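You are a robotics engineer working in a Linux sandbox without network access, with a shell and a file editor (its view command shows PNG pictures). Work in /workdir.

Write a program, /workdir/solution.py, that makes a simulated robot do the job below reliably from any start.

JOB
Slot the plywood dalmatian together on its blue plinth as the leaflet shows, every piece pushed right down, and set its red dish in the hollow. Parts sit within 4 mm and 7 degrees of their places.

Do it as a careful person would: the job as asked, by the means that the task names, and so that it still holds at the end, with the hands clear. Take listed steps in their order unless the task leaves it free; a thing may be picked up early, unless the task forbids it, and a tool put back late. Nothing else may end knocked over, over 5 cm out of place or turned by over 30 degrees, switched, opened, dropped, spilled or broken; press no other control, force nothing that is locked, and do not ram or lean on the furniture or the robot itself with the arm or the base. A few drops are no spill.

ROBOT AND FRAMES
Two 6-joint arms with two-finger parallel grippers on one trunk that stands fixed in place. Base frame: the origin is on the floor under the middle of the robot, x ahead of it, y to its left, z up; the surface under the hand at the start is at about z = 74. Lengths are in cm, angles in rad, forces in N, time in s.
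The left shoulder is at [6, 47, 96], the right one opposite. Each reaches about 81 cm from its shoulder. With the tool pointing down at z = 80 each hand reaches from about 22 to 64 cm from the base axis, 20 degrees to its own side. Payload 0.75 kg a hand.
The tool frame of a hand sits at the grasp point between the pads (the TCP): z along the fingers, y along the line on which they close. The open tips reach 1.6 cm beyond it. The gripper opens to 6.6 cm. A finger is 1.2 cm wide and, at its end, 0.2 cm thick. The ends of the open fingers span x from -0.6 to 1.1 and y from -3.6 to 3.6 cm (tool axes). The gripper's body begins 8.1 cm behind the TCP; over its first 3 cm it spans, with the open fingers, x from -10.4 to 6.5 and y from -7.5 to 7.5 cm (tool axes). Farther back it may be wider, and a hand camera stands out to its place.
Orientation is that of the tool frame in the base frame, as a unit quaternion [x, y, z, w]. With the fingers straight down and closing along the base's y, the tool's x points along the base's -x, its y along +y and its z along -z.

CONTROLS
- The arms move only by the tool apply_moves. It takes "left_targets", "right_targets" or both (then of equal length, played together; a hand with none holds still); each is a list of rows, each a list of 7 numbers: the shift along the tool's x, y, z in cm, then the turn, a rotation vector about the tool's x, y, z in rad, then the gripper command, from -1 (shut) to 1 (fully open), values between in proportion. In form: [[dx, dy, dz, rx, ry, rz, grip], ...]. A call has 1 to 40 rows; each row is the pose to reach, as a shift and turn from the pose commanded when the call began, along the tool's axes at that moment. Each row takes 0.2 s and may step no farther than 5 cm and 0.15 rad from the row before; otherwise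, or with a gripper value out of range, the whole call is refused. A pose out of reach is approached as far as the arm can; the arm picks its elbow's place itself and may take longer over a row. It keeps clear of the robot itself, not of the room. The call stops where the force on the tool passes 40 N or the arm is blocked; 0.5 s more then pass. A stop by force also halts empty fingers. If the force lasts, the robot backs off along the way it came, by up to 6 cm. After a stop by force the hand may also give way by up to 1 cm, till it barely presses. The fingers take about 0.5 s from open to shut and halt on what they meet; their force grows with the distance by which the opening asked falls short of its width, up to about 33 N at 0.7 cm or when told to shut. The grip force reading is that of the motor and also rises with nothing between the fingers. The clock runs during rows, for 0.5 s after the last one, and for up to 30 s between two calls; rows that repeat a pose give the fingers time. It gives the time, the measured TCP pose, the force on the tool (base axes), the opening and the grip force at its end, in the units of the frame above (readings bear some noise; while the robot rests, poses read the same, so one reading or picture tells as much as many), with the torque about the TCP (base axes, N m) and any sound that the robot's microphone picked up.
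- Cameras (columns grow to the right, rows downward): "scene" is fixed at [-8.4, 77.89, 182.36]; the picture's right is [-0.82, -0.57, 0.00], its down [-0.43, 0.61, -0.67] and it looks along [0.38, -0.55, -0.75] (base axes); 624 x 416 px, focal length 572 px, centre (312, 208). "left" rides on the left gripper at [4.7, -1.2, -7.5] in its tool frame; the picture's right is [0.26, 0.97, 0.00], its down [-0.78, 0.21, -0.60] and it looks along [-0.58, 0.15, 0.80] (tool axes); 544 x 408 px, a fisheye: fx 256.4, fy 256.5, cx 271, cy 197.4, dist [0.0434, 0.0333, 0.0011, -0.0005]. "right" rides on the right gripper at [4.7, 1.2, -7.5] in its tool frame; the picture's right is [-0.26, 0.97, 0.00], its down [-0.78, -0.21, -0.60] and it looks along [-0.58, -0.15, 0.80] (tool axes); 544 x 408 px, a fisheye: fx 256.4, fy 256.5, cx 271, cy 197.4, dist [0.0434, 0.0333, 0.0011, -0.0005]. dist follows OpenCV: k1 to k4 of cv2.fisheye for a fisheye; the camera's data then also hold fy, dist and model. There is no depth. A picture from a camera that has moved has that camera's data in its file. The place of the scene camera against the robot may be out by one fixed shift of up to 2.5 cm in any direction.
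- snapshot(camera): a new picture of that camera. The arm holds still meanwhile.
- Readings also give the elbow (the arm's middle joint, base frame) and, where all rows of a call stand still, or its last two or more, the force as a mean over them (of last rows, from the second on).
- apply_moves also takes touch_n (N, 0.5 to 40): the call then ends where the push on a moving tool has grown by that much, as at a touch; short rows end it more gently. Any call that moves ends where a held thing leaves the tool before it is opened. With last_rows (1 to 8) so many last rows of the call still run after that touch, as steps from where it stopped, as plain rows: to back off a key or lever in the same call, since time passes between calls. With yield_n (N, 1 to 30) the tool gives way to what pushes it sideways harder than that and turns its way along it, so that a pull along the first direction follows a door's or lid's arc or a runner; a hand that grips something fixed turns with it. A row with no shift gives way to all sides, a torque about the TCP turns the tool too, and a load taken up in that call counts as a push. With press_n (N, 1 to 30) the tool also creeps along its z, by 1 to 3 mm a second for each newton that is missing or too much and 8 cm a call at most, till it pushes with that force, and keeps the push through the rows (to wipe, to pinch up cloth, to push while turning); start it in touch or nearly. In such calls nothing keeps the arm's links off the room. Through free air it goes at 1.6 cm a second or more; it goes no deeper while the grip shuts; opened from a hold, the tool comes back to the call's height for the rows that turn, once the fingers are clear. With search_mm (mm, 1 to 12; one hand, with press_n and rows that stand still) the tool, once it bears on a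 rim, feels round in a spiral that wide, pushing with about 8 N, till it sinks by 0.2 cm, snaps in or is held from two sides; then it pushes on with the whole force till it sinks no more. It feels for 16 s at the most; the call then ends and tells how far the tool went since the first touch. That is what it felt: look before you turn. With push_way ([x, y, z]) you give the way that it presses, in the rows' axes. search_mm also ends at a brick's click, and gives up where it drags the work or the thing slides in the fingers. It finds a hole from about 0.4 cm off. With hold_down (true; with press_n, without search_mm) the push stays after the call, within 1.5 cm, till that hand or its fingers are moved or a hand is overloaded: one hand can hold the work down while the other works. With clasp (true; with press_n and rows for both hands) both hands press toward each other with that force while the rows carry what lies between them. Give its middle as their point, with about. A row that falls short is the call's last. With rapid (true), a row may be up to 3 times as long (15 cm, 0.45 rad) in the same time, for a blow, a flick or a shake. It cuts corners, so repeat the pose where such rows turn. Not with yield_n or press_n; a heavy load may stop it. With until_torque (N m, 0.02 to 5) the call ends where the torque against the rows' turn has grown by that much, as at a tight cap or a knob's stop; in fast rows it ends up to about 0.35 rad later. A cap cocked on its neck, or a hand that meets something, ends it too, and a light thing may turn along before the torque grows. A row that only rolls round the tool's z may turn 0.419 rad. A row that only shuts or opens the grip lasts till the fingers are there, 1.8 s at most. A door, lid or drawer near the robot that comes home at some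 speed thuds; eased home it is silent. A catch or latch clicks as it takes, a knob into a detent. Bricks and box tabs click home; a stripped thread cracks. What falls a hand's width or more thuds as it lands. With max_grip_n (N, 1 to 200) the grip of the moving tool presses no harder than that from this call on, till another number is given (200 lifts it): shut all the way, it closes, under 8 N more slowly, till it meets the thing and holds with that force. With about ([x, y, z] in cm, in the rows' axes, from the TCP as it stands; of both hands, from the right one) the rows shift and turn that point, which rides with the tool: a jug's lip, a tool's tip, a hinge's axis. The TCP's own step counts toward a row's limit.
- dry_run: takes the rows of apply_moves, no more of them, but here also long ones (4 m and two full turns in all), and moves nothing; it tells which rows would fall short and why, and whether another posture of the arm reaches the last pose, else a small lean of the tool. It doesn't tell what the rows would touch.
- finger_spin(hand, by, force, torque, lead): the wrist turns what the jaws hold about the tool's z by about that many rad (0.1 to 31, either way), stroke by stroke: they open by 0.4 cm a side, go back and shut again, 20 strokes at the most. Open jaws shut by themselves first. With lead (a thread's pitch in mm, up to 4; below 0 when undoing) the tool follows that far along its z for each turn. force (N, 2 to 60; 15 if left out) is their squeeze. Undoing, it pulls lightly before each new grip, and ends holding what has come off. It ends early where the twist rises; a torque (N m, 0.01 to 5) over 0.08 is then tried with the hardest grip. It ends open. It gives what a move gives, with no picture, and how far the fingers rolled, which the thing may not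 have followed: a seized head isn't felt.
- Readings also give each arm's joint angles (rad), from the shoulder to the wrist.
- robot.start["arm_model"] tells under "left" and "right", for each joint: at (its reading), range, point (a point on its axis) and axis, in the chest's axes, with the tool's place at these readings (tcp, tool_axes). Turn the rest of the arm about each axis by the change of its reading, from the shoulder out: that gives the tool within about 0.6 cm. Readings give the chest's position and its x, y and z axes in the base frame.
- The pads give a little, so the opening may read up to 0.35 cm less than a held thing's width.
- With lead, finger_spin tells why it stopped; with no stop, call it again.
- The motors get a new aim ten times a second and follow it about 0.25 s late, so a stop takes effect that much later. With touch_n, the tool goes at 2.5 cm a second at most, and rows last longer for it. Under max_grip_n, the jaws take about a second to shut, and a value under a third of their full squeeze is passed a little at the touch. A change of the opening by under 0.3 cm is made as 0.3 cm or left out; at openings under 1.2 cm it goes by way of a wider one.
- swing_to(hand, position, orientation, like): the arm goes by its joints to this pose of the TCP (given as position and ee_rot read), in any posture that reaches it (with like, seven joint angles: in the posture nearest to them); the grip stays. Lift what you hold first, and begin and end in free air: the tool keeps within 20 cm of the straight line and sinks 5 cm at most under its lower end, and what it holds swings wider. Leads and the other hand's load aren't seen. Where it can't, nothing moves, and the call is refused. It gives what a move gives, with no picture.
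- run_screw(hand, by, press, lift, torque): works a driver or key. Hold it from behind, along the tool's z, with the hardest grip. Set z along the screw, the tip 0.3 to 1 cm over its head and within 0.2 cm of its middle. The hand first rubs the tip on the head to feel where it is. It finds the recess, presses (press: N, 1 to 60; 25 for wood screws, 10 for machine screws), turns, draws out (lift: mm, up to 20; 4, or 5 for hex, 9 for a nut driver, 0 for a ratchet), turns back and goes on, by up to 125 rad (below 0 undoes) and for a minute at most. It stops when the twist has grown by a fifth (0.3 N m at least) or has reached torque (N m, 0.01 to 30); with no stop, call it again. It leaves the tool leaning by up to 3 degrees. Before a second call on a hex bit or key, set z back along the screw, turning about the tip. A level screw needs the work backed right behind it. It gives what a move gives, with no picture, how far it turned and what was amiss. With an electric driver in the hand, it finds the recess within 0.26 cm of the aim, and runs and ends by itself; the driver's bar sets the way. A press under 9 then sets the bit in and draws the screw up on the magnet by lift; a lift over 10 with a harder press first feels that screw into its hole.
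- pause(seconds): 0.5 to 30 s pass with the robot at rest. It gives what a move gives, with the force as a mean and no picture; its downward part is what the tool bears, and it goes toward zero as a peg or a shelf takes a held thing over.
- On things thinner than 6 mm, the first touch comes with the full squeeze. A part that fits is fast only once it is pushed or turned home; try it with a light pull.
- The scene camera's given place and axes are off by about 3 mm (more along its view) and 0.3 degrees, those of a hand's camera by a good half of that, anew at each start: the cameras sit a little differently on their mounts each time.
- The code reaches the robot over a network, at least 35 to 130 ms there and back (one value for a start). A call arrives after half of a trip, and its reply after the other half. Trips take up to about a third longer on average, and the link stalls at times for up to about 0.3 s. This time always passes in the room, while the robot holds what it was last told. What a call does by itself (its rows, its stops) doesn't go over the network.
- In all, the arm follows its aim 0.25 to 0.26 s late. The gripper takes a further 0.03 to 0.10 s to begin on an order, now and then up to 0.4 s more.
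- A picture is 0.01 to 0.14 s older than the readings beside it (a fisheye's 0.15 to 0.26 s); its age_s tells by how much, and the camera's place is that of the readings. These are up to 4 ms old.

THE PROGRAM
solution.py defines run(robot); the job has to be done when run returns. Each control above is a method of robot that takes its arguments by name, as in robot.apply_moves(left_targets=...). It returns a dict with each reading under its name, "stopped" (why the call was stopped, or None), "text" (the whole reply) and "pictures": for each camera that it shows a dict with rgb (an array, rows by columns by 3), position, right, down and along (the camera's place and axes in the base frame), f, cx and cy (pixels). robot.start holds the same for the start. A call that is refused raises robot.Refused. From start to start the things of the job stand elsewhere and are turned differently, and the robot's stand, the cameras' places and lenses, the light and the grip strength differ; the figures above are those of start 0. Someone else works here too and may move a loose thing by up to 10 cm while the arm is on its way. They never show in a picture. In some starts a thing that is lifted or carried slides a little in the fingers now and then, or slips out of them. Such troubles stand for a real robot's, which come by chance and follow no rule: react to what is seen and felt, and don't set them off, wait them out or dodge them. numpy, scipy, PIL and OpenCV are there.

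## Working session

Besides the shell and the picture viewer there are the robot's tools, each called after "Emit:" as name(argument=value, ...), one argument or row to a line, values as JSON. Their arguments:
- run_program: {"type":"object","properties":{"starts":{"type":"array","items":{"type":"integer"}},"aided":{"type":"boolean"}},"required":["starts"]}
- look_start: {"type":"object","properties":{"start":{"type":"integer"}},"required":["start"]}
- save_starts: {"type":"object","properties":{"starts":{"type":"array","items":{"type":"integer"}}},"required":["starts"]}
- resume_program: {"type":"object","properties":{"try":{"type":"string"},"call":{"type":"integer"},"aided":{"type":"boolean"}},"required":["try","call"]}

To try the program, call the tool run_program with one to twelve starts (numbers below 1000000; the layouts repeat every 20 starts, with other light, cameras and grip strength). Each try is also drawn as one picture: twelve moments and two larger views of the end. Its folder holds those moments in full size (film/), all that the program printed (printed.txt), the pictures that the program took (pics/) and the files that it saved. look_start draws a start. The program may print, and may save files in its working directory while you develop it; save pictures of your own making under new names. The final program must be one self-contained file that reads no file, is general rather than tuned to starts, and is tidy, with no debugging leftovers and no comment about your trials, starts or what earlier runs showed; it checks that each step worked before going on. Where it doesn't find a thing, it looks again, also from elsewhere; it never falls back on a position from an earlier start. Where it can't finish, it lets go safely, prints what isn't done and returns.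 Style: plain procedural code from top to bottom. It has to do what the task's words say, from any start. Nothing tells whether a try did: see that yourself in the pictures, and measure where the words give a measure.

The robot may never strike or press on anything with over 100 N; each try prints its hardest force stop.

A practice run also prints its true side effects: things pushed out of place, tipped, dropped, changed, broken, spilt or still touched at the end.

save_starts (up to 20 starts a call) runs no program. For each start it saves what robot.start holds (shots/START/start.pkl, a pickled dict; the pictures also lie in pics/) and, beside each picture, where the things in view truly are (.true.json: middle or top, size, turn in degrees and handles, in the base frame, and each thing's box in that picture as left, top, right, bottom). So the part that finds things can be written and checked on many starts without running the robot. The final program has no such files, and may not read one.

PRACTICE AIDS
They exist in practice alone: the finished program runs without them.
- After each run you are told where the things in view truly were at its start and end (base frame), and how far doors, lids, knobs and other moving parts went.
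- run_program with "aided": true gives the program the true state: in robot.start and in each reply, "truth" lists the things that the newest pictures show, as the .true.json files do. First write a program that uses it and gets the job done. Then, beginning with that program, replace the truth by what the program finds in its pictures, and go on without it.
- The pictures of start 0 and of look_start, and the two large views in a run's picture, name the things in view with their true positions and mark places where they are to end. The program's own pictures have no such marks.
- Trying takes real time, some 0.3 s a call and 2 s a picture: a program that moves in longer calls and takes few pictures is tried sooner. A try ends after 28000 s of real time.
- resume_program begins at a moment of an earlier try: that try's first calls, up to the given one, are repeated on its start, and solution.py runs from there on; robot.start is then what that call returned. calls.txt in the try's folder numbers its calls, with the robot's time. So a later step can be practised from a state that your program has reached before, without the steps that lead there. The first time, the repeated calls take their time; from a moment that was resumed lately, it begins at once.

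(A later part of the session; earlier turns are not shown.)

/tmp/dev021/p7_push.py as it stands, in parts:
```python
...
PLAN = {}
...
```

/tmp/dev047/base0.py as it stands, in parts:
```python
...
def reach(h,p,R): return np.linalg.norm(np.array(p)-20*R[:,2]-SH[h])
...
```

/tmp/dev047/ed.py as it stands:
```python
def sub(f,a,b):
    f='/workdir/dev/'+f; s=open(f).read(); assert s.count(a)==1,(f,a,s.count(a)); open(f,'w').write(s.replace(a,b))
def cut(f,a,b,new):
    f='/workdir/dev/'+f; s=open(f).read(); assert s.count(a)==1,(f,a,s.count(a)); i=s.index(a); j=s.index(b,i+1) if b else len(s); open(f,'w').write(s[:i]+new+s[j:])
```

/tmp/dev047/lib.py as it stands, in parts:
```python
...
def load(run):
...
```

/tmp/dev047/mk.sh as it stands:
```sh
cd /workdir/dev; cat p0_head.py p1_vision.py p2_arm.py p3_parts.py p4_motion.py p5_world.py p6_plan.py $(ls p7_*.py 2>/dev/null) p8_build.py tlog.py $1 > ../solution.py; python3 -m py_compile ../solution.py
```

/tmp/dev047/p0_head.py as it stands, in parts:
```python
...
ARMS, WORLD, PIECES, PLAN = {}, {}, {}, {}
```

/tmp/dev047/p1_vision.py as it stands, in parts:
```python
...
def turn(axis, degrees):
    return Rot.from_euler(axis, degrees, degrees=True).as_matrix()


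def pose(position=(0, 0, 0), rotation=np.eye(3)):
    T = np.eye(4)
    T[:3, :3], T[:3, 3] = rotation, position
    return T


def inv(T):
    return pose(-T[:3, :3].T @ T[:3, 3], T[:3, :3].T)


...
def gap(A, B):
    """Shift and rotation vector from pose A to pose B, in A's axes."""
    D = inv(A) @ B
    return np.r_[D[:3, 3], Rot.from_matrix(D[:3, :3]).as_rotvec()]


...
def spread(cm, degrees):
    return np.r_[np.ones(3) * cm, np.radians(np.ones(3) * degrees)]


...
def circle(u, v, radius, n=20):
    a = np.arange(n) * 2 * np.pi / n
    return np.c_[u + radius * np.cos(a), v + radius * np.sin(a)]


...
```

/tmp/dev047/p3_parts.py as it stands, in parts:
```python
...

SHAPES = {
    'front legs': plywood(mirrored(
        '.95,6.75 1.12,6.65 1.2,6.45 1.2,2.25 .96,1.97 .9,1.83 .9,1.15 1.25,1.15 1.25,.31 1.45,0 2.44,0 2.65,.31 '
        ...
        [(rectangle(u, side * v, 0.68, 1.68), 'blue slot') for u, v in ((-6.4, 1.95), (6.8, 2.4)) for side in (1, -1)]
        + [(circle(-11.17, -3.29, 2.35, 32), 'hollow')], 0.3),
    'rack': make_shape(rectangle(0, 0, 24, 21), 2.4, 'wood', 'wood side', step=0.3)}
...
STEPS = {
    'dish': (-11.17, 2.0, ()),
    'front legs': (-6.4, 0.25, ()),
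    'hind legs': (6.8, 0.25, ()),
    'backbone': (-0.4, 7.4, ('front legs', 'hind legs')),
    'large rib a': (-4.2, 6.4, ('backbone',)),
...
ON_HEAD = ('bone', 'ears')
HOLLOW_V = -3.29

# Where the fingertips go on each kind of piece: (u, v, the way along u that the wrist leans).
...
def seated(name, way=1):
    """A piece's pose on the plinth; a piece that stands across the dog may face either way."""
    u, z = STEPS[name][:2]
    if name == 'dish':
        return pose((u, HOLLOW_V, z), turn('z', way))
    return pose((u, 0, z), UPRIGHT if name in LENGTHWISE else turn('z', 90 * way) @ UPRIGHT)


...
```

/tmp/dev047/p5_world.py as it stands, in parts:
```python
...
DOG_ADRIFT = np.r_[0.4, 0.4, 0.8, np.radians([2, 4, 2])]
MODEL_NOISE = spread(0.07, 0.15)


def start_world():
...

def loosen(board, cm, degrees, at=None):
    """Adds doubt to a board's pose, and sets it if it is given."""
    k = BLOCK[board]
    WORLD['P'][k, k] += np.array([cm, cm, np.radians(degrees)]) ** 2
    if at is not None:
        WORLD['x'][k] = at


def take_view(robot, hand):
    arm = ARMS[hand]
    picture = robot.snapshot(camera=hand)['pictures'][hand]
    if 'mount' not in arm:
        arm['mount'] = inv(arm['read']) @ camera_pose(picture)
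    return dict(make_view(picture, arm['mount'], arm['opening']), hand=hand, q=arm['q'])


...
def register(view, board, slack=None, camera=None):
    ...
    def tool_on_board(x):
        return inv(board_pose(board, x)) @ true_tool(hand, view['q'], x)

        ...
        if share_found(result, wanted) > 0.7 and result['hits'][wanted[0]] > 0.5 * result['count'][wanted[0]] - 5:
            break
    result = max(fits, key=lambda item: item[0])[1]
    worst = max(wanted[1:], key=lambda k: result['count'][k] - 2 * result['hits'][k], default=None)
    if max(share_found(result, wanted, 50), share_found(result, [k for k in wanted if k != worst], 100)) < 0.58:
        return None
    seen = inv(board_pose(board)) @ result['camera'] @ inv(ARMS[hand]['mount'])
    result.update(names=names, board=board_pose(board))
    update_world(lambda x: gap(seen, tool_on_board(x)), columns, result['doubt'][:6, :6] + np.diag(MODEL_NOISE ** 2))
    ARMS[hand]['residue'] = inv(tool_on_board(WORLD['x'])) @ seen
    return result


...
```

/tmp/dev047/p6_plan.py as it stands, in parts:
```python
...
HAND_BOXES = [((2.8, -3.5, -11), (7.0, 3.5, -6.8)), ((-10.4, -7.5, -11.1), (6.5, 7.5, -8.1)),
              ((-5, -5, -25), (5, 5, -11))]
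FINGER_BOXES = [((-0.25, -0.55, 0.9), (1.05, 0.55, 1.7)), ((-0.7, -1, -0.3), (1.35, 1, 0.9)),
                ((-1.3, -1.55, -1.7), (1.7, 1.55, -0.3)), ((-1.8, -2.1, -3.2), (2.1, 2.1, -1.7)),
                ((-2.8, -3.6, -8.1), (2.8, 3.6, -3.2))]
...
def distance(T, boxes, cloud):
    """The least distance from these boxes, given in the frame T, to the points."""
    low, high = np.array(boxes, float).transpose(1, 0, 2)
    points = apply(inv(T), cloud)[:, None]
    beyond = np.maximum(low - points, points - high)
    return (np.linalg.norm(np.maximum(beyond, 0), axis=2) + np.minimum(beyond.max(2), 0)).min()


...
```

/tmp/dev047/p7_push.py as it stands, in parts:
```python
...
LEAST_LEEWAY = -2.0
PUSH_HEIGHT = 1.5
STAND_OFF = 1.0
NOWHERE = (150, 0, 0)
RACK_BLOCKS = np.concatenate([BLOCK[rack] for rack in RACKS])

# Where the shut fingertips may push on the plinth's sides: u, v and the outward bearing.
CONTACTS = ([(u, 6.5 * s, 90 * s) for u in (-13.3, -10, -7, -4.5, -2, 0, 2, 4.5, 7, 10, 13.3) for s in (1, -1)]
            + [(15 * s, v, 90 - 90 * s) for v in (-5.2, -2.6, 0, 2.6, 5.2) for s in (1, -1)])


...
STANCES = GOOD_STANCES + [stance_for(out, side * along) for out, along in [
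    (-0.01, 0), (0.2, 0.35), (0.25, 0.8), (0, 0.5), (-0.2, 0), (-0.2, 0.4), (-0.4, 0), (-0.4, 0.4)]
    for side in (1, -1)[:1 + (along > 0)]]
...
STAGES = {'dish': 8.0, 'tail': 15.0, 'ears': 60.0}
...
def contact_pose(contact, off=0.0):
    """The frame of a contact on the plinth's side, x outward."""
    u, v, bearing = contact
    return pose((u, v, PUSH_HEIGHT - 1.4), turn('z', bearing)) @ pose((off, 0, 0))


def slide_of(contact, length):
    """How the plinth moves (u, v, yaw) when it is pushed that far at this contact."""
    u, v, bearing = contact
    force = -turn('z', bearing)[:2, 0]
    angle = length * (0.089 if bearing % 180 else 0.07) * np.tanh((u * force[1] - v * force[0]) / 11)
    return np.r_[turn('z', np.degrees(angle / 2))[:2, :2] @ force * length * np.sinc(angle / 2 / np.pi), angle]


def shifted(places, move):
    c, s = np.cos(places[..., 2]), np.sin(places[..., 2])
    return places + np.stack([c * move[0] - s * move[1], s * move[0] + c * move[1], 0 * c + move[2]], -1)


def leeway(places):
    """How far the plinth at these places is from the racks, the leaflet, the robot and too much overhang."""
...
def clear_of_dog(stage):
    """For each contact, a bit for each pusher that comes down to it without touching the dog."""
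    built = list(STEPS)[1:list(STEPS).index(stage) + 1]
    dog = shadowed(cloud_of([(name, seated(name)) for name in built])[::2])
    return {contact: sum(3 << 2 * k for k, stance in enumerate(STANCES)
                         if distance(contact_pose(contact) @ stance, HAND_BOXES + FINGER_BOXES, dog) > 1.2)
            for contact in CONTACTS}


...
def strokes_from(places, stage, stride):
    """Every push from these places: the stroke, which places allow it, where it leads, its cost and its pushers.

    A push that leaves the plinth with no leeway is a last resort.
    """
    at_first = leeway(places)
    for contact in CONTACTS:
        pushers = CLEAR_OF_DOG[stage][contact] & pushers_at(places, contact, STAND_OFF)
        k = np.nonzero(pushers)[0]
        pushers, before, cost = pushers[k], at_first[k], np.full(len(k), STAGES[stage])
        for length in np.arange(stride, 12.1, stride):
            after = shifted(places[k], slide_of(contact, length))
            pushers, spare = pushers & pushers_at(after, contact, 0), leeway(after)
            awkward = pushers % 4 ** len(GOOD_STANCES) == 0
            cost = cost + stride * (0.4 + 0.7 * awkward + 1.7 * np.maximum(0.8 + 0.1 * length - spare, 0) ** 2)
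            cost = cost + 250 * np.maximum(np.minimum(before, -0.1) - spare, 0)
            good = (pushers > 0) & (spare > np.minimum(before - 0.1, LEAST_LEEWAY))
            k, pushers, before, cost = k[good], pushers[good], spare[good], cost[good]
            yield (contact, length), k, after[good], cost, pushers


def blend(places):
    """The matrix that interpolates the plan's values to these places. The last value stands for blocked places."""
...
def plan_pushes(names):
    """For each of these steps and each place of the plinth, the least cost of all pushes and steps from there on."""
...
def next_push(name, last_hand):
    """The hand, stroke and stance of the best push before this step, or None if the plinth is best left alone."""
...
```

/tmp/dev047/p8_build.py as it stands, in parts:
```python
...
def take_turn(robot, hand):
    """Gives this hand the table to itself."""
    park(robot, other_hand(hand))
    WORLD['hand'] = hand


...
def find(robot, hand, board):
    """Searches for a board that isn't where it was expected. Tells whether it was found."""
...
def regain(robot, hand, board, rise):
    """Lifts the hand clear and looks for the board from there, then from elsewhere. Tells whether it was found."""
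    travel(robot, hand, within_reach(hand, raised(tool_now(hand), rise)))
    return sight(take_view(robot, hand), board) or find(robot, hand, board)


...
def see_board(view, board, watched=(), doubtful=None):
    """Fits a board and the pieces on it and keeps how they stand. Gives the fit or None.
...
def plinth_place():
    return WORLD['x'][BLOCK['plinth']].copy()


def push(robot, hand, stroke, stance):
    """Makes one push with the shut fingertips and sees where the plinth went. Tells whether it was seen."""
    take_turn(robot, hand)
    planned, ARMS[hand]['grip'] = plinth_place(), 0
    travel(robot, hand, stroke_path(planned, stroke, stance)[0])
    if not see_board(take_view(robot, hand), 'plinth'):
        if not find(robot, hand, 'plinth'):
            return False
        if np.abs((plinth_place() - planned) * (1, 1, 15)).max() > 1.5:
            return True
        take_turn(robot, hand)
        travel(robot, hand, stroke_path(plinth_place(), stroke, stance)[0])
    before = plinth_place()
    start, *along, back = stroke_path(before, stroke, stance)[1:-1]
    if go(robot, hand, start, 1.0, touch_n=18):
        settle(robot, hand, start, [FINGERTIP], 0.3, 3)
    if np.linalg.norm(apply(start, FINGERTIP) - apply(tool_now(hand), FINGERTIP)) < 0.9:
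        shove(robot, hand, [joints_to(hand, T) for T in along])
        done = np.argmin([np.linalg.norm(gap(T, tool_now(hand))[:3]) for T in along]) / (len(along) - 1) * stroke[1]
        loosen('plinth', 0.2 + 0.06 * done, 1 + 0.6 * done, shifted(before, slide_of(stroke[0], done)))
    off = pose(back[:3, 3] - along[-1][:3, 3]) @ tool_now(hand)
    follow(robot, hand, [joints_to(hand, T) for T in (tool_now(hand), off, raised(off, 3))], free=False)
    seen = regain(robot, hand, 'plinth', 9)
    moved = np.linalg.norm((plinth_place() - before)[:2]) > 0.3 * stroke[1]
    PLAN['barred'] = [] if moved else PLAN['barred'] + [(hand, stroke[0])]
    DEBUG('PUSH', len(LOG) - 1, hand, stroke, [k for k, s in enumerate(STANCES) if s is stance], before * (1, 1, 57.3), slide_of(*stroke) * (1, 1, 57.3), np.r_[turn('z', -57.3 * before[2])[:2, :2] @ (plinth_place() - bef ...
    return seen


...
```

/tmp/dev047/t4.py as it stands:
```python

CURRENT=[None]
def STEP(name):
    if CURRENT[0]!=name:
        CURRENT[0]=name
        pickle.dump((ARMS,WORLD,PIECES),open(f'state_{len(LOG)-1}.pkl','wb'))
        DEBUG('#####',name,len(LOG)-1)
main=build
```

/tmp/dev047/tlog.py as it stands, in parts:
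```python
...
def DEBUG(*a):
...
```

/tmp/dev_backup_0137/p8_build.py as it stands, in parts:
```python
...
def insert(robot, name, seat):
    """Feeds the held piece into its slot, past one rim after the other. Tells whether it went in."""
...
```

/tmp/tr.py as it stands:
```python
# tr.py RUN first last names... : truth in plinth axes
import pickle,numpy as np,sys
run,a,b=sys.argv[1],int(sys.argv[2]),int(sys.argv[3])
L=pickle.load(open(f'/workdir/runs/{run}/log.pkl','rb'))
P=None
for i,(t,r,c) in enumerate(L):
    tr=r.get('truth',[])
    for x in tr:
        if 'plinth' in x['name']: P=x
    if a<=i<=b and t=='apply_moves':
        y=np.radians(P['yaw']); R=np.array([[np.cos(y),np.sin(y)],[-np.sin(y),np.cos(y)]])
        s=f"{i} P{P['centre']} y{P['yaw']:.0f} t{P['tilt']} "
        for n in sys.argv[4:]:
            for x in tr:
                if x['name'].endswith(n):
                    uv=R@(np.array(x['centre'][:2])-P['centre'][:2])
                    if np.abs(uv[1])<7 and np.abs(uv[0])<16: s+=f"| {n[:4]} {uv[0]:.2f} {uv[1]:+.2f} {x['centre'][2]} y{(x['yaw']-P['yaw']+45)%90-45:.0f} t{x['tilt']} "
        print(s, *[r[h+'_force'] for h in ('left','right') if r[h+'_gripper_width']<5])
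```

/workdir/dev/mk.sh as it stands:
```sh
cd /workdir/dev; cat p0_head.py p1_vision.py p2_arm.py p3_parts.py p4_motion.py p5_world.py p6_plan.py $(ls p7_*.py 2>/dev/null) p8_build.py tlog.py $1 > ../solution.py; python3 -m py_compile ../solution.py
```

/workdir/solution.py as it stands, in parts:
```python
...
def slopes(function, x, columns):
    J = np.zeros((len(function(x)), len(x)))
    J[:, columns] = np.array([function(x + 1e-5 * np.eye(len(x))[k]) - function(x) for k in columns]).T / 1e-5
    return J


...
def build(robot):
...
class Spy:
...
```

```bash
cd /workdir/dev; cat replay.py; cat off.py; cat simpush2.py; cat /tmp/trap.py
```

```text
# usage: replay.py RUN ZOOM idx... : replays the run's own program, draws the last board fit + held fit at these calls
import pickle,sys,os
RUN=sys.argv[1]; L0=pickle.load(open(f'/workdir/runs/{RUN}/log.pkl','rb'))
os.makedirs('/tmp/rp',exist_ok=True); os.chdir('/tmp/rp')
exec(compile(open(f'/workdir/runs/{RUN}/solution.py').read(),'sol','exec'))
from PIL import Image
_s=open('/workdir/dev/lib.py').read(); exec(_s[_s.index('def montage'):_s.index("def rectify")])
WANT=[int(a) for a in sys.argv[3:]]; GOT={}
class Fake:
    start=L0[0][1]; i=0
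    class Refused(Exception): pass
    def __getattr__(s,name):
        def f(**kw):
            Fake.i+=1
            if Fake.i>max(WANT): raise StopIteration
            t=L0[Fake.i][0]
            assert t.startswith('snap')==(name=='snapshot'),(Fake.i,t,name)
            return L0[Fake.i][1]
        return f
_fit=fit
def fit(view,camera,sigma,bodies,wanted,loose=(),search=True):
    if Fake.i in WANT: pickle.dump((view,camera,sigma,bodies,list(wanted),loose,search),open(f'args_{Fake.i}_{len(wanted)}.pkl','wb'))
    r=_fit(view,camera,sigma,bodies,wanted,loose,search)
    if Fake.i in WANT:
        k=list(wanted); GOT.setdefault(Fake.i,{})[tuple(k)]=(view,r)
        print(Fake.i,search,'sig',np.array(sigma)*[1,1,1,57,57,57],' '.join(f"{int(a)}/{b}" for a,b in zip(r['hits'][k],r['count'][k])),gap(camera,r['camera'])*[1,1,1,57,57,57])
    return r
import glob
n=max(k for k in [int(f.split('_')[-1][:-4]) for f in glob.glob(f'/workdir/runs/{RUN}/state_*.pkl')] if k<min(WANT))
for a,b in zip((ARMS,WORLD,PIECES),pickle.load(open(f'/workdir/runs/{RUN}/state_{n}.pkl','rb'))): a.update(b)
Fake.i=n; name=[s for s in STEPS if PIECES[s]['on']!='plinth'][0]; way=best_way(name); robot=Spy(Fake())
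try:
    if L0[n+2][0]=='apply_moves': park(robot,[h for h in HANDS if h!=hand_for(name)][0])
    pick(robot,name,way['grip']); insert(robot,name,way['seat'])
except StopIteration: pass
ims=[]
for i in WANT:
    g=[x for x in GOT.get(i,{}).values() if 'pixel' in x[1]]
    res={'pixel':np.concatenate([r['pixel'] for v,r in g]),'hit':np.concatenate([r['hit'] for v,r in g])} if g else {}
    im=overlay({'picture':list(L0[i][1]['pictures'].values())[0]},res,float(sys.argv[2]),rot=False,crop=(0,0,544,300)); cv2.putText(im,str(i),(5,20),0,.7,(255,255,0),2); ims.append(im)
montage(ims,min(2,len(ims)),os.environ.get('OUT','/tmp/x.png'))
import pickle,time,json,glob,sys
from PIL import Image
for f in ('p0_head','p1_vision','p2_arm','p3_parts','p4_motion','p5_world','p6_plan','p7_push'):
    try: exec(open(f'/workdir/dev/{f}.py').read())
    except FileNotFoundError: pass
_s=open('/workdir/dev/lib.py').read(); exec(_s[_s.index('np.set_print'):_s.index("exec(open('/workdir/dev/p2")])
class Replay:
    def __init__(s,run):
        s.L=pickle.load(open(f'/workdir/runs/{run}/log.pkl','rb')); s.start=s.L[0][1]; s.i=0
    def next(s):
        while s.i+1<len(s.L):
            s.i+=1; t,r,c=s.L[s.i]
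            if 'left_position' in r: note_readings(r)
            if t.startswith('snap'): return take_view(s,list(r['pictures'])[0])
    def snapshot(s,camera): return s.L[s.i][1]
exec(open('/workdir/dev/off.py').read())
import os,copy; os.chdir('/workdir'); sys.path.insert(0,'/workdir/dev')
from feas import layout
exec(os.environ.get('PATCH',''))
def setup(s,rng):
    for h in HANDS: ARMS[h]={'residue':np.eye(4),'opening':0}
    start_world(); lay=layout(s)
    for b,k in zip(BOARDS,'PLR'): WORLD['x'][BLOCK[b]]=np.array(lay[k])*(1,1,np.pi/180)
    WORLD['known']=set(BOARDS); WORLD['front']=lay['L'][0]-19.8; WORLD['back']=lay['L'][0]+18.5
def over(P): return WORLD['front']-P[0]+15*abs(np.cos(P[2]))+6.5*abs(np.sin(P[2]))
def real(P,stroke,stance,rng):
    awk=[k for k,s in enumerate(STANCES) if s is stance][0]>=len(GOOD_STANCES)
    L=stroke[1]+0.3+0.3*rng.normal(); n=12; Q=P.copy(); gain=1+rng.normal()*(0.25 if awk else .07); drift=rng.normal(size=3)*[.055,.055,.004]; hook=rng.uniform(2.3,4.2); hy=rng.normal()*0.012
    for _ in range(n):
        N=shifted(Q,slide_of(stroke[0],L/n)*(1,1,gain)+drift*L/n)
        if over(Q)>hook:
            N[0]-=max(N[0]-Q[0],0)*0.6+0.08*L/n; N[2]+=hy*L/n
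        Q=N
    return Q
N=int(os.environ.get('N',12)); tot=[0,0,0]
for s in map(int,sys.argv[1:]):
    rng=np.random.default_rng(s); setup(s,rng); t=time.time()
    plan_pushes(list(STEPS)); t1=time.time(); P0=WORLD['x'][24:27].copy(); before=copy.deepcopy(PLAN['before']); res=[]; fails=[]; overs=[]
    for trial in range(N):
        WORLD['x'][24:27]=P0; PLAN['before']=copy.deepcopy(before); hand=None; count=0; bad=None; worst=-9; late=0
        for name in STEPS:
            for n in range(30):
                r=next_push(name,hand)
                if r is None: break
                hand,stroke,stance=r; WORLD['x'][24:27]=real(WORLD['x'][24:27].copy(),stroke,stance,rng); count+=1; late+=name!='dish'; worst=max(worst,over(WORLD['x'][24:27]))
            if hardship(name,WORLD['x'][None,24:27])[0]>7*OUT_OF_REACH: bad=name; break
        res.append((count,late)); overs.append(worst)
        if bad: fails.append((bad,(WORLD['x'][24:27]*[1,1,57.3]).round(1).tolist()))
    res=np.array(res); tot=np.add(tot,[len(fails),res[:,0].mean(),res[:,1].mean()])
    print(s,f'{t1-t:.0f}+{time.time()-t1:.0f}s front',round(WORLD['front'],1),'pushes',res[:,0].mean().round(1),res[:,0].max(),'late',res[:,1].mean().round(1),'over',np.mean(overs).round(1),np.max(overs).round(1),'FAILS',len(fails),fails[:3],flush=True)
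print(tot)
exec(open('/workdir/dev/off.py').read())
a,w,p=pickle.load(open('/workdir/runs/046_start175/state_18.pkl','rb'))
ARMS.update(a); WORLD.update(w); PIECES.update(p)
t=time.time(); plan_pushes(list(STEPS)); print('plan',time.time()-t, PLAN['numbers'].max())
for P in [(33.22,15.79,340.34),(31.19,7.86,2.2),(30.62,2.8,8),(29.92,5.46,357.2),(29.52,15.81,347.4),(30.81,26.42,1.06),(29.4,5.46,359),(32,3,10)]:
    WORLD['x'][24:27]=np.array(P)*(1,1,np.pi/180); pl=WORLD['x'][None,24:27]
    r=next_push('dish','left')
    print(P,leeway(pl),blend(pl)@PLAN['before']['dish'],blend(pl)@PLAN['after']['dish'],r and r[:2],{n[:5]:int(hardship(n,pl)[0]/7) for n in STEPS if hardship(n,pl)[0]>7*10})
```

```bash
cd /workdir/dev; python3 - <<'EOF'
import sys; sys.path.insert(0,'/workdir/dev')
from ed import *
sub('p7_push.py','''# Where the shut fingertips may push on the plinth's sides: u, v and the outward bearing.
CONTACTS = ([(u, 6.5 * s, 90 * s) for u in (-13.3, -10, -7, -4.5, -2, 0, 2, 4.5, 7, 10, 13.3) for s in (1, -1)]
            + [(15 * s, v, 90 - 90 * s) for v in (-5.2, -2.6, 0, 2.6, 5.2) for s in (1, -1)])
''','''# Where the shut fingertips may push: u, v and the outward bearing. The wall of the empty hollow serves as a hook
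# when the plinth's far side is out of reach.
HOOKS = [(*(HOLLOW - 2.35 * turn('z', bearing)[:2, 0]), bearing) for bearing in range(0, 360, 45)]
CONTACTS = ([(u, 6.5 * s, 90 * s) for u in (-13.3, -10, -7, -4.5, -2, 0, 2, 4.5, 7, 10, 13.3) for s in (1, -1)]
            + [(15 * s, v, 90 - 90 * s) for v in (-5.2, -2.6, 0, 2.6, 5.2) for s in (1, -1)] + HOOKS)
''')
sub('p7_push.py','PUSH_HEIGHT = 1.5\n','PUSH_HEIGHT = 1.5\nHOOK_HEIGHT = 2.35\nHOOK_COST = 70\n')
sub('p7_push.py','''    """The frame of a contact on the plinth's side, x outward."""
    u, v, bearing = contact
    return pose((u, v, PUSH_HEIGHT - 1.4), turn('z', bearing)) @ pose((off, 0, 0))
''','''    """The frame of a contact on the plinth, x outward."""
    u, v, bearing = contact
    height = HOOK_HEIGHT if contact in HOOKS else PUSH_HEIGHT
    return pose((u, v, height - 1.4), turn('z', bearing)) @ pose((off, 0, 0))
''')
sub('p7_push.py','''    """For each contact, a bit for each pusher that comes down to it without touching the dog."""
''','''    """For each contact, a bit for each pusher that comes down to it without touching the dog.

    Fingers that lean outward would dig into the hollow's floor.
    """
''')
sub('p7_push.py','''                         if distance(contact_pose(contact) @ stance, HAND_BOXES + FINGER_BOXES, dog) > 1.2)
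''','''                         if distance(contact_pose(contact) @ stance, HAND_BOXES + FINGER_BOXES, dog) > 1.2
                         and (contact not in HOOKS or (stage == 'dish' and stance[0, 2] > -0.25)))
''')
sub('p7_push.py','np.full(len(k), STAGES[stage])','np.full(len(k), STAGES[stage] + HOOK_COST * (contact in HOOKS))')
sub('p3_parts.py','HOLLOW_V = -3.29\n','')
sub('p3_parts.py','(circle(-11.17, -3.29, 2.35, 32)','(circle(*HOLLOW, 2.35, 32)')
sub('p3_parts.py',"SHAPES = {\n","HOLLOW = (-11.17, -3.29)\n\nSHAPES = {\n")
sub('p3_parts.py',"pose((u, HOLLOW_V, z), turn('z', way))","pose((*HOLLOW, z), turn('z', way))")
EOF
grep -n HOLLOW_V *.py | grep -v "^t"; cat > /tmp/trap2.py <<'EOF'
exec(open('/workdir/dev/off.py').read())
print([k for k,s in enumerate(STANCES) if s[0,2]>-0.25])
a,w,p=pickle.load(open('/workdir/runs/047_start182/state_18.pkl','rb'))
ARMS.update(a); WORLD.update(w); PIECES.update(p)
t=time.time(); plan_pushes(list(STEPS)); print('plan',time.time()-t, PLAN['numbers'].max())
import copy; B=copy.deepcopy(PLAN['before'])
for P in [(49.9,0.5,262),(57.2,-1.5,262),(59,-1.8,256),(59,0,270),(59,0,90),(56,0,80),(52,0,10),(52,0,190),(50,3,180),(33,0,262),(34,3,0)]:
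    WORLD['x'][24:27]=np.array(P)*(1,1,np.pi/180); pl=WORLD['x'][None,24:27]; PLAN['before']=copy.deepcopy(B)
    out=[]; v=(leeway(pl),blend(pl)@PLAN['before']['dish'])
    for n in range(14):
        r=next_push('dish','left')
        if r is None: break
        out.append(('H' if r[1][0] in HOOKS else '')+r[0][0]+str(float(r[1][1])))
        WORLD['x'][24:27]=shifted(WORLD['x'][24:27].copy(),slide_of(*r[1]))
    print(P,v,out,WORLD['x'][24:27]*(1,1,57.3),blend(WORLD['x'][None,24:27])@PLAN['before']['dish'])
EOF
python3 /tmp/trap2.py
```

```text
[3, 17, 18, 19, 20, 21, 22, 23, 24, 25, 26, 27, 28, 29]
plan 22.10968279838562 22515
(49.9, 0.5, 262) (array([3.1]), array([171.61])) ['l9.0', 'r5.25', 'l9.0', 'r6.75'] [ 41.35   0.63 375.24] [107.65]
(57.2, -1.5, 262) (array([1.18]), array([262.3])) ['Hl7.5', 'l9.0', 'r2.25', 'l9.0', 'r7.5'] [ 41.54   0.5  374.46] [110.67]
(59, -1.8, 256) (array([-0.94]), array([294.96])) ['l0.75', 'Hl9.0', 'l12.0', 'r5.25', 'l10.5', 'r6.75'] [ 41.19  -0.11 383.04] [105.5]
(59, 0, 270) (array([2.5]), array([267.49])) ['l3.0', 'Hl12.0', 'l9.75', 'r8.25', 'l2.25', 'l3.0'] [ 41.18   0.41 375.8 ] [105.91]
(59, 0, 90) (array([2.5]), array([304.89])) ['Hr4.5', 'Hr12.0', 'l4.5'] [40.98 -1.51 34.59] [105.07]
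(56, 0, 80) (array([2.38]), array([225.77])) ['r3.0', 'Hr12.0', 'l4.5'] [41.16 -0.82 30.01] [104.13]
(52, 0, 10) (array([0.1]), array([191.55])) ['r3.0', 'r6.0', 'l7.5', 'l7.5', 'r9.0', 'l5.25'] [41.13 -0.85 31.03] [104.24]
(52, 0, 190) (array([0.1]), array([219.18])) ['r3.0', 'r6.0', 'l7.5', 'l3.0', 'l7.5', 'l0.75', 'r9.75'] [35.45 -0.35 73.25] [111.71]
(50, 3, 180) (array([3.]), array([194.24])) ['r4.5', 'l6.0', 'l3.0', 'l7.5', 'l0.75', 'r9.0'] [35.72 -0.44 76.17] [116.64]
(33, 0, 262) (array([-0.32]), array([169.48])) ['l0.75', 'r3.0', 'r12.0', 'l12.0', 'r6.75'] [ 41.52   0.24 384.78] [109.39]
(34, 3, 0) (array([-5.8]), array([236380.97])) ['Hl6.75', 'l2.25'] [41.16  1.26 14.32] [108.4]
```

```bash
cd /workdir; cat > /tmp/rp2.py <<'EOF'
# replays a run's own program offline, printing the size of each innovation
import pickle,sys,os
RUN=sys.argv[1]; END=int(sys.argv[2]); L0=pickle.load(open(f'/workdir/runs/{RUN}/log.pkl','rb'))
os.makedirs('/tmp/rp/'+RUN,exist_ok=True); os.chdir('/tmp/rp/'+RUN)
exec(compile(open(f'/workdir/runs/{RUN}/solution.py').read(),'sol','exec'))
class Fake:
    start=L0[0][1]; i=0
    class Refused(Exception): pass
    def __getattr__(s,name):
        def f(**kw):
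            Fake.i+=1
            if Fake.i>END: raise KeyboardInterrupt
            t=L0[Fake.i][0]
            assert t.startswith('snap')==(name=='snapshot'),(Fake.i,t,name)
            return L0[Fake.i][1]
        return f
_u=update_world
def update_world(error,columns,noise):
    x,P=WORLD['x'],WORLD['P']; J=slopes(error,x,columns); e=error(x); m=e@np.linalg.solve(J@P@J.T+noise,e)
    _u(error,columns,noise)
    if len(e)==6: print(RUN,Fake.i,columns[0],columns[-1],round(m,1),e*[1,1,1,57,57,57],'board',(WORLD['x']-x)[columns[-3:]]*[1,1,57],flush=True)
try: build(Spy(Fake()))
except KeyboardInterrupt: pass
EOF
(timeout 500 python3 /tmp/rp2.py 047_start182 72 > /tmp/a182.txt 2>&1 &) ; timeout 500 python3 /tmp/rp2.py 047_start191 260 > /tmp/a191.txt 2>&1; cut -c14-150 /tmp/a182.txt; awk '{print $5}' /tmp/a191.txt | sort -n | tail -12 | tr '\n' ' '; wc -l /tmp/a191.txt; awk '$5>25' /tmp/a191.txt
```

```text
3 0 29 0.6 [-0.24 -1.04 -0.07 -1.58  0.43  0.39] board [ 0.35 -1.35 -0.51]
5 0 29 3.5 [-1.03  0.23  0.47 -1.24  0.04  0.17] board [0.38 0.31 2.81]
7 0 29 1.2 [ 0.04  0.18  0.1  -0.21  0.13  0.12] board [0.   0.09 0.24]
7 0 26 0.9 [ 0.14 -0.06 -0.19 -0.12  0.01 -0.53] board [-0.1   0.25  0.48]
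9 0 29 0.9 [-0.05 -0.04  0.06 -0.23  0.12 -0.07] board [-0.03  0.06  0.1 ]
9 0 26 0.8 [ 0.11 -0.01  0.03 -0.01 -0.3  -0.13] board [-0.   -0.03  0.03]
12 12 32 6.2 [ 0.07  3.84  0.59  4.83 -0.91  4.15] board [-0.41  3.91 -3.84]
12 12 26 4.7 [-0.89  0.91  0.   -0.32  0.9   1.35] board [0.27 0.32 0.32]
14 12 32 5.7 [-0.4  -0.17  0.35  0.38  0.18 -0.11] board [ 0.21  0.32 -0.05]
14 12 26 0.9 [-0.03  0.13  0.11  0.05 -0.22 -0.04] board [ 0.01  0.03 -0.03]
16 12 32 2.2 [-0.07  0.16  0.11  0.05  0.03 -0.23] board [-0.    0.06  0.04]
16 12 26 3.2 [-0.05  0.24  0.05  0.25 -0.23  0.04] board [-0.01  0.02 -0.03]
18 12 32 1.8 [ 0.19  0.08 -0.06  0.09 -0.1   0.03] board [0.14 0.12 0.11]
18 12 26 3.5 [ 0.17 -0.05 -0.09 -0.18 -0.24  0.14] board [-0.    0.   -0.01]
22 0 26 282.0 [-3.17 -1.25 -0.72  0.26 -0.29  0.77] board [ 0.76 -0.41 -1.17]
37 0 26 185.6 [-6.36 -3.53  0.33 -0.3  -0.31  0.68] board [ 5.55 -2.2  -1.67]
39 0 26 232.5 [ 1.54  1.11  0.45 -2.05 -1.82 -0.63] board [-1.    1.27 -0.06]
46 0 26 49.1 [ 0.06 -0.04  0.5  -0.82 -1.56  0.7 ] board [-0.03  0.02 -0.68]
49 12 26 16.2 [-0.04 -0.02  0.2   0.   -1.03 -1.21] board [0.17 0.01 0.44]
56 12 26 134.5 [ 1.77 -4.31 -0.17  0.76 -0.26 -3.19] board [ 2.47 -2.12  3.82]
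61 0 26 348.4 [ 2.32  0.51 -0.15  0.05 -1.36  1.34] board [-0.98  0.42 -0.06]
71 0 26 11.3 [-0.21  0.42  0.51 -0.33 -1.61  0.84] board [ 0.98 -0.6  -0.38]
h, front legs, hind legs, backbone, large rib a, large rib b, large rib c, small rib a, small rib b, collar, rump, tail, head, bone, ears
17.8 18.6 20.6 24.4 25.1 25.9 27.3 42.3 54.6 65.7 152.7 345.4 58 /tmp/a191.txt
047_start191 39 0 26 345.4 [ 1.3  -2.06 -0.24  1.18  0.56  0.35] board [-0.14 -0.02  0.18]
047_start191 62 0 26 152.7 [-0.18  1.15 -0.04 -1.8  -1.9   0.83] board [ 0.62 -0.02 -0.46]
047_start191 76 0 26 54.6 [ 0.09 -0.34  0.23 -1.41 -1.69 -0.96] board [0.04 0.04 0.44]
047_start191 95 0 26 25.1 [ 0.05 -0.13 -0.28 -0.79 -0.88  0.11] board [ 0.01  0.05 -0.15]
047_start191 156 0 29 42.3 [ 0.18 -0.21  0.02 -0.18  1.15 -0.43] board [ 0.14 -0.06 -0.05]
047_start191 164 0 26 65.7 [-0.41  0.64 -0.07 -0.47 -0.03  0.42] board [ 0.25 -0.21 -0.06]
047_start191 166 0 26 27.3 [-0.19  0.26 -0.13 -0.36 -0.12  0.42] board [ 0.07 -0.05 -0.06]
047_start191 207 12 32 25.9 [ 0.21  0.08  0.2  -0.27 -0.85  0.26] board [-0.03 -0.02 -0.12]
```

```bash
cd /workdir; (timeout 560 python3 /tmp/rp2.py 047_start184 900 > /tmp/a184.txt 2>&1 &) ; timeout 560 python3 /tmp/rp2.py 047_start179 900 > /tmp/a179.txt 2>&1; sleep 20; for n in 184 179; do wc -l /tmp/a$n.txt; awk '{print $5}' /tmp/a$n.txt | sort -n | awk '{a[NR]=$1} END{print a[int(NR/2)],a[int(NR*.9)],a[int(NR*.97)],a[NR]}'; awk '$5>35' /tmp/a$n.txt; done
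```

```text
76 /tmp/a184.txt
1.3 6.0 7.4 21.8
Traceback (most recent call last):
  File "/tmp/rp2.py", line 22, in <module>
  File "sol", line 2300, in build
  File "sol", line 2276, in assemble
  File "sol", line 2246, in advance
  File "sol", line 2154, in fetch
  File "sol", line 1788, in inspect
  File "sol", line 1212, in approach
  File "sol", line 1203, in travel
  File "sol", line 716, in follow
  File "sol", line 692, in send
  File "sol", line 2345, in g
  File "/tmp/rp2.py", line 14, in f
82 /tmp/a179.txt
1.9 10.0 22.5 31.8
Traceback (most recent call last):
  File "/tmp/rp2.py", line 22, in <module>
  File "sol", line 2300, in build
  File "sol", line 2276, in assemble
  File "sol", line 2246, in advance
  File "sol", line 2154, in fetch
  File "sol", line 1788, in inspect
  File "sol", line 1212, in approach
  File "sol", line 1205, in travel
  File "sol", line 1181, in go
  File "sol", line 716, in follow
  File "sol", line 692, in send
  File "sol", line 2345, in g
  File "/tmp/rp2.py", line 14, in f
```

```bash
cd /workdir/dev; python3 - <<'EOF'
import sys; sys.path.insert(0,'/workdir/dev')
from ed import *
sub('p5_world.py','MODEL_NOISE = spread(0.07, 0.15)\n','MODEL_NOISE = spread(0.07, 0.15)\nMOST_SURPRISE = 60\n')
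sub('p5_world.py','''def loosen(board, cm, degrees, at=None):
''','''def surprise(error, columns, noise):
    """The square of the error, in units of what the filter expects."""
    J, off = slopes(error, WORLD['x'], columns), error(WORLD['x'])
    return off @ np.linalg.solve(J @ WORLD['P'] @ J.T + noise, off)


def loosen(board, cm, degrees, at=None):
''')
sub('p5_world.py','''    update_world(lambda x: gap(seen, tool_on_board(x)), columns, result['doubt'][:6, :6] + np.diag(MODEL_NOISE ** 2))
    ARMS[hand]['residue'] = inv(tool_on_board(WORLD['x'])) @ seen
    return result
''','''
    def error(x):
        return gap(seen, tool_on_board(x))

    # A great surprise means that the board has been moved, not that the arm has changed.
    noise = result['doubt'][:6, :6] + np.diag(MODEL_NOISE ** 2)
    if surprise(error, columns, noise) > MOST_SURPRISE:
        DEBUG('  SURPRISE', board, view, surprise(error, columns, noise), error(WORLD['x']))
        loosen(board, 3, 6)
    update_world(error, columns, noise * max(1, surprise(error, columns, noise) / MOST_SURPRISE) ** 2)
    ARMS[hand]['residue'] = inv(tool_on_board(WORLD['x'])) @ seen
    return result
''')
sub('p8_build.py','''    if not see_board(take_view(robot, hand), 'plinth'):
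        if not find(robot, hand, 'plinth'):
            return False
        if np.abs((plinth_place() - planned) * (1, 1, 15)).max() > 1.5:
            return True
        take_turn(robot, hand)
''','''    in_view = see_board(take_view(robot, hand), 'plinth')
    if not (in_view or find(robot, hand, 'plinth')):
        return False
    if np.abs((plinth_place() - planned) * (1, 1, 15)).max() > 1.5:
        return regain(robot, hand, 'plinth', 9) if in_view else True
    if not in_view:
        take_turn(robot, hand)
''')
sub('p8_build.py','''    """Makes one push with the shut fingertips and sees where the plinth went. Tells whether it was seen."""
''','''    """Makes one push with the shut fingertips, unless the plinth has been moved. Tells whether it was seen after."""
''')
EOF
grep -n "def sub" -A12 ed.py; sh mk.sh t4.py; cd /workdir; N=6 timeout 500 python3 dev/simpush2.py 2 15 12 & cd /workdir; N=6 timeout 500 python3 dev/simpush2.py 5 11 7; wait
```

```text
1:def sub(f,a,b):
2-    f='/workdir/dev/'+f; s=open(f).read(); assert s.count(a)==1,(f,a,s.count(a)); open(f,'w').write(s.replace(a,b))
3-def cut(f,a,b,new):
4-    f='/workdir/dev/'+f; s=open(f).read(); assert s.count(a)==1,(f,a,s.count(a)); i=s.index(a); j=s.index(b,i+1) if b else len(s); open(f,'w').write(s[:i]+new+s[j:])
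5 21+21s front 23.7 pushes 2.0 2 late 1.0 over 3.4 3.7 FAILS 0 []
2 23+31s front 28.7 pushes 5.3 7 late 1.0 over 4.8 6.1 FAILS 0 []
11 27+25s front 23.7 pushes 3.5 4 late 0.0 over 4.5 5.5 FAILS 0 []
15 24+29s front 18.7 pushes 4.5 5 late 0.0 over 2.7 2.9 FAILS 0 []
7 33+24s front 23.7 pushes 3.0 3 late 0.0 over 3.3 4.2 FAILS 0 []
[0.  8.5 1. ]
12 26+36s front 33.7 pushes 10.7 14 late 5.8 over 5.0 6.2 FAILS 0 []
[ 0.   20.5   6.83]
```

```bash
cd /workdir; cat dev/show.py; grep -n -B3 -A8 "AMISS dish #601" runs/047_start180/debug.txt | cut -c1-200; H=408 python3 dev/show.py 047_start180 1.6 462 586 601; python3 /tmp/tr.py 047_start180 595 605 dish plinth | tail -3
```

```text
# usage: show.py RUN ZOOM idx...
import sys,os
if os.path.exists('/tmp/x.png'): os.remove('/tmp/x.png')
exec(open('/workdir/dev/off.py').read())
run=sys.argv[1]; L=pickle.load(open(f'/workdir/runs/{run}/log.pkl','rb')); F=pickle.load(open(f'/workdir/runs/{run}/fits.pkl','rb'))
ims=[]; z=float(sys.argv[2])
for a in sys.argv[3:]:
    i=int(a); g={}
    for f in F:
        if f['i']==i and f['pixel'] is not None:
            g[tuple(f['wanted'])]=f; print(i,f['search'],' '.join(f"{f['bodies'][k][0][:7]} {int(f['hits'][k])}/{int(f['count'][k])}" for k in f['wanted']))
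    res={k:np.concatenate([f[k] for f in g.values()]) for k in ('pixel','hit')} if g else {}
    im=overlay({'picture':list(L[i][1]['pictures'].values())[0]},res,z,rot=False,crop=(0,0,544,int(os.environ.get('H',300)))); cv2.putText(im,a,(5,20),0,.7,(255,255,0),2); ims.append(im)
montage(ims,min(len(ims),2 if len(ims)<=4 else 3))
505-placed #594 [220/253] 0.00 [-0. -0.  0.  0.  0.  0.]
506-   refit dish 0.43 1 0.45 [-0.   -0.    0.    0.17 -0.09  0.  ]
507-   refit dish 0.43 3 0.66 [-0.07  0.09 -0.31  3.35  4.29  0.  ]
508:  AMISS dish #601 0.66 [-0.07  0.09  0.    3.4   4.17  0.01]
509-STRAIGHTEN dish [-0.07  0.09  0.    3.4   4.17  0.01] 0.77 True False
510-FAILED dish plinth True
511-##### ears 601
512-placed #603 [846/908] 1.00 [-0.03  0.   -0.16 -0.66  0.04  0.15]
513-##### review 603
514-   refit dish 0.45 1 0.44 [0.   0.   0.01 0.04 0.03 0.  ]
515-   refit dish 0.45 3 0.72 [-0.08  0.04 -0.24  0.56  4.78 -0.  ]
516-review [674/722] {'dish': (0.0, 0.7), 'front legs': (0.0, 0.1), 'hind legs': (0.89, 0.0), 'backbone': (0.94, 0.2), 'large rib a': (0.0, 0.1), 'large rib b': (0.82, 0.0), 'large rib c': (0.94, 0.0)
462 False head 49/55
462 False head 47/53
462 False head 47/58
462 False head 42/69
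462 True head 51/57
462 False plinth 40/45 hind le 0/0 front l 15/15 rump 0/0 large r 0/0 small r 0/0 large r 0/0 large r 0/0 small r 0/0 backbon 57/66 tail 0/0 collar 147/165 dish 10/46
462 True dish 23/53
462 True dish 29/56
586 False plinth 51/51 hind le 0/0 front l 55/56 rump 0/0 large r 11/12 small r 0/0 large r 0/0 ears 101/109 large r 0/0 small r 0/0 backbon 69/75 head 120/143 tail 0/0 collar 101/123 bone 6/9 dish 14/43
586 True dish 18/37
586 True dish 22/34
601 False plinth 163/179 hind le 0/0 front l 108/114 rump 0/0 large r 81/89 small r 0/0 large r 112/114 ears 127/130 large r 12/13 small r 0/0 backbon 164/170 head 147/155 tail 0/0 collar 67/72 bone 10/14 dish 17/41
601 True dish 18/42
601 True dish 27/41
600 P[35.9, -2.0, 75.3] y-175 t0 | dish -11.13 -3.34 77.4 y-37 t0 | plin 0.00 +0.00 75.3 y0 t0  [-5.0, 2.4, -1.3]
602 P[35.9, -2.0, 75.3] y-175 t0 | dish -11.13 -3.34 77.4 y-37 t0 | plin 0.00 +0.00 75.3 y0 t0  [1.1, -1.3, 1.5]
604 P[35.9, -2.0, 75.3] y-175 t0 | dish -11.13 -3.34 77.4 y-37 t0 | plin 0.00 +0.00 75.3 y0 t0  [4.8, -4.6, 1.0]
```

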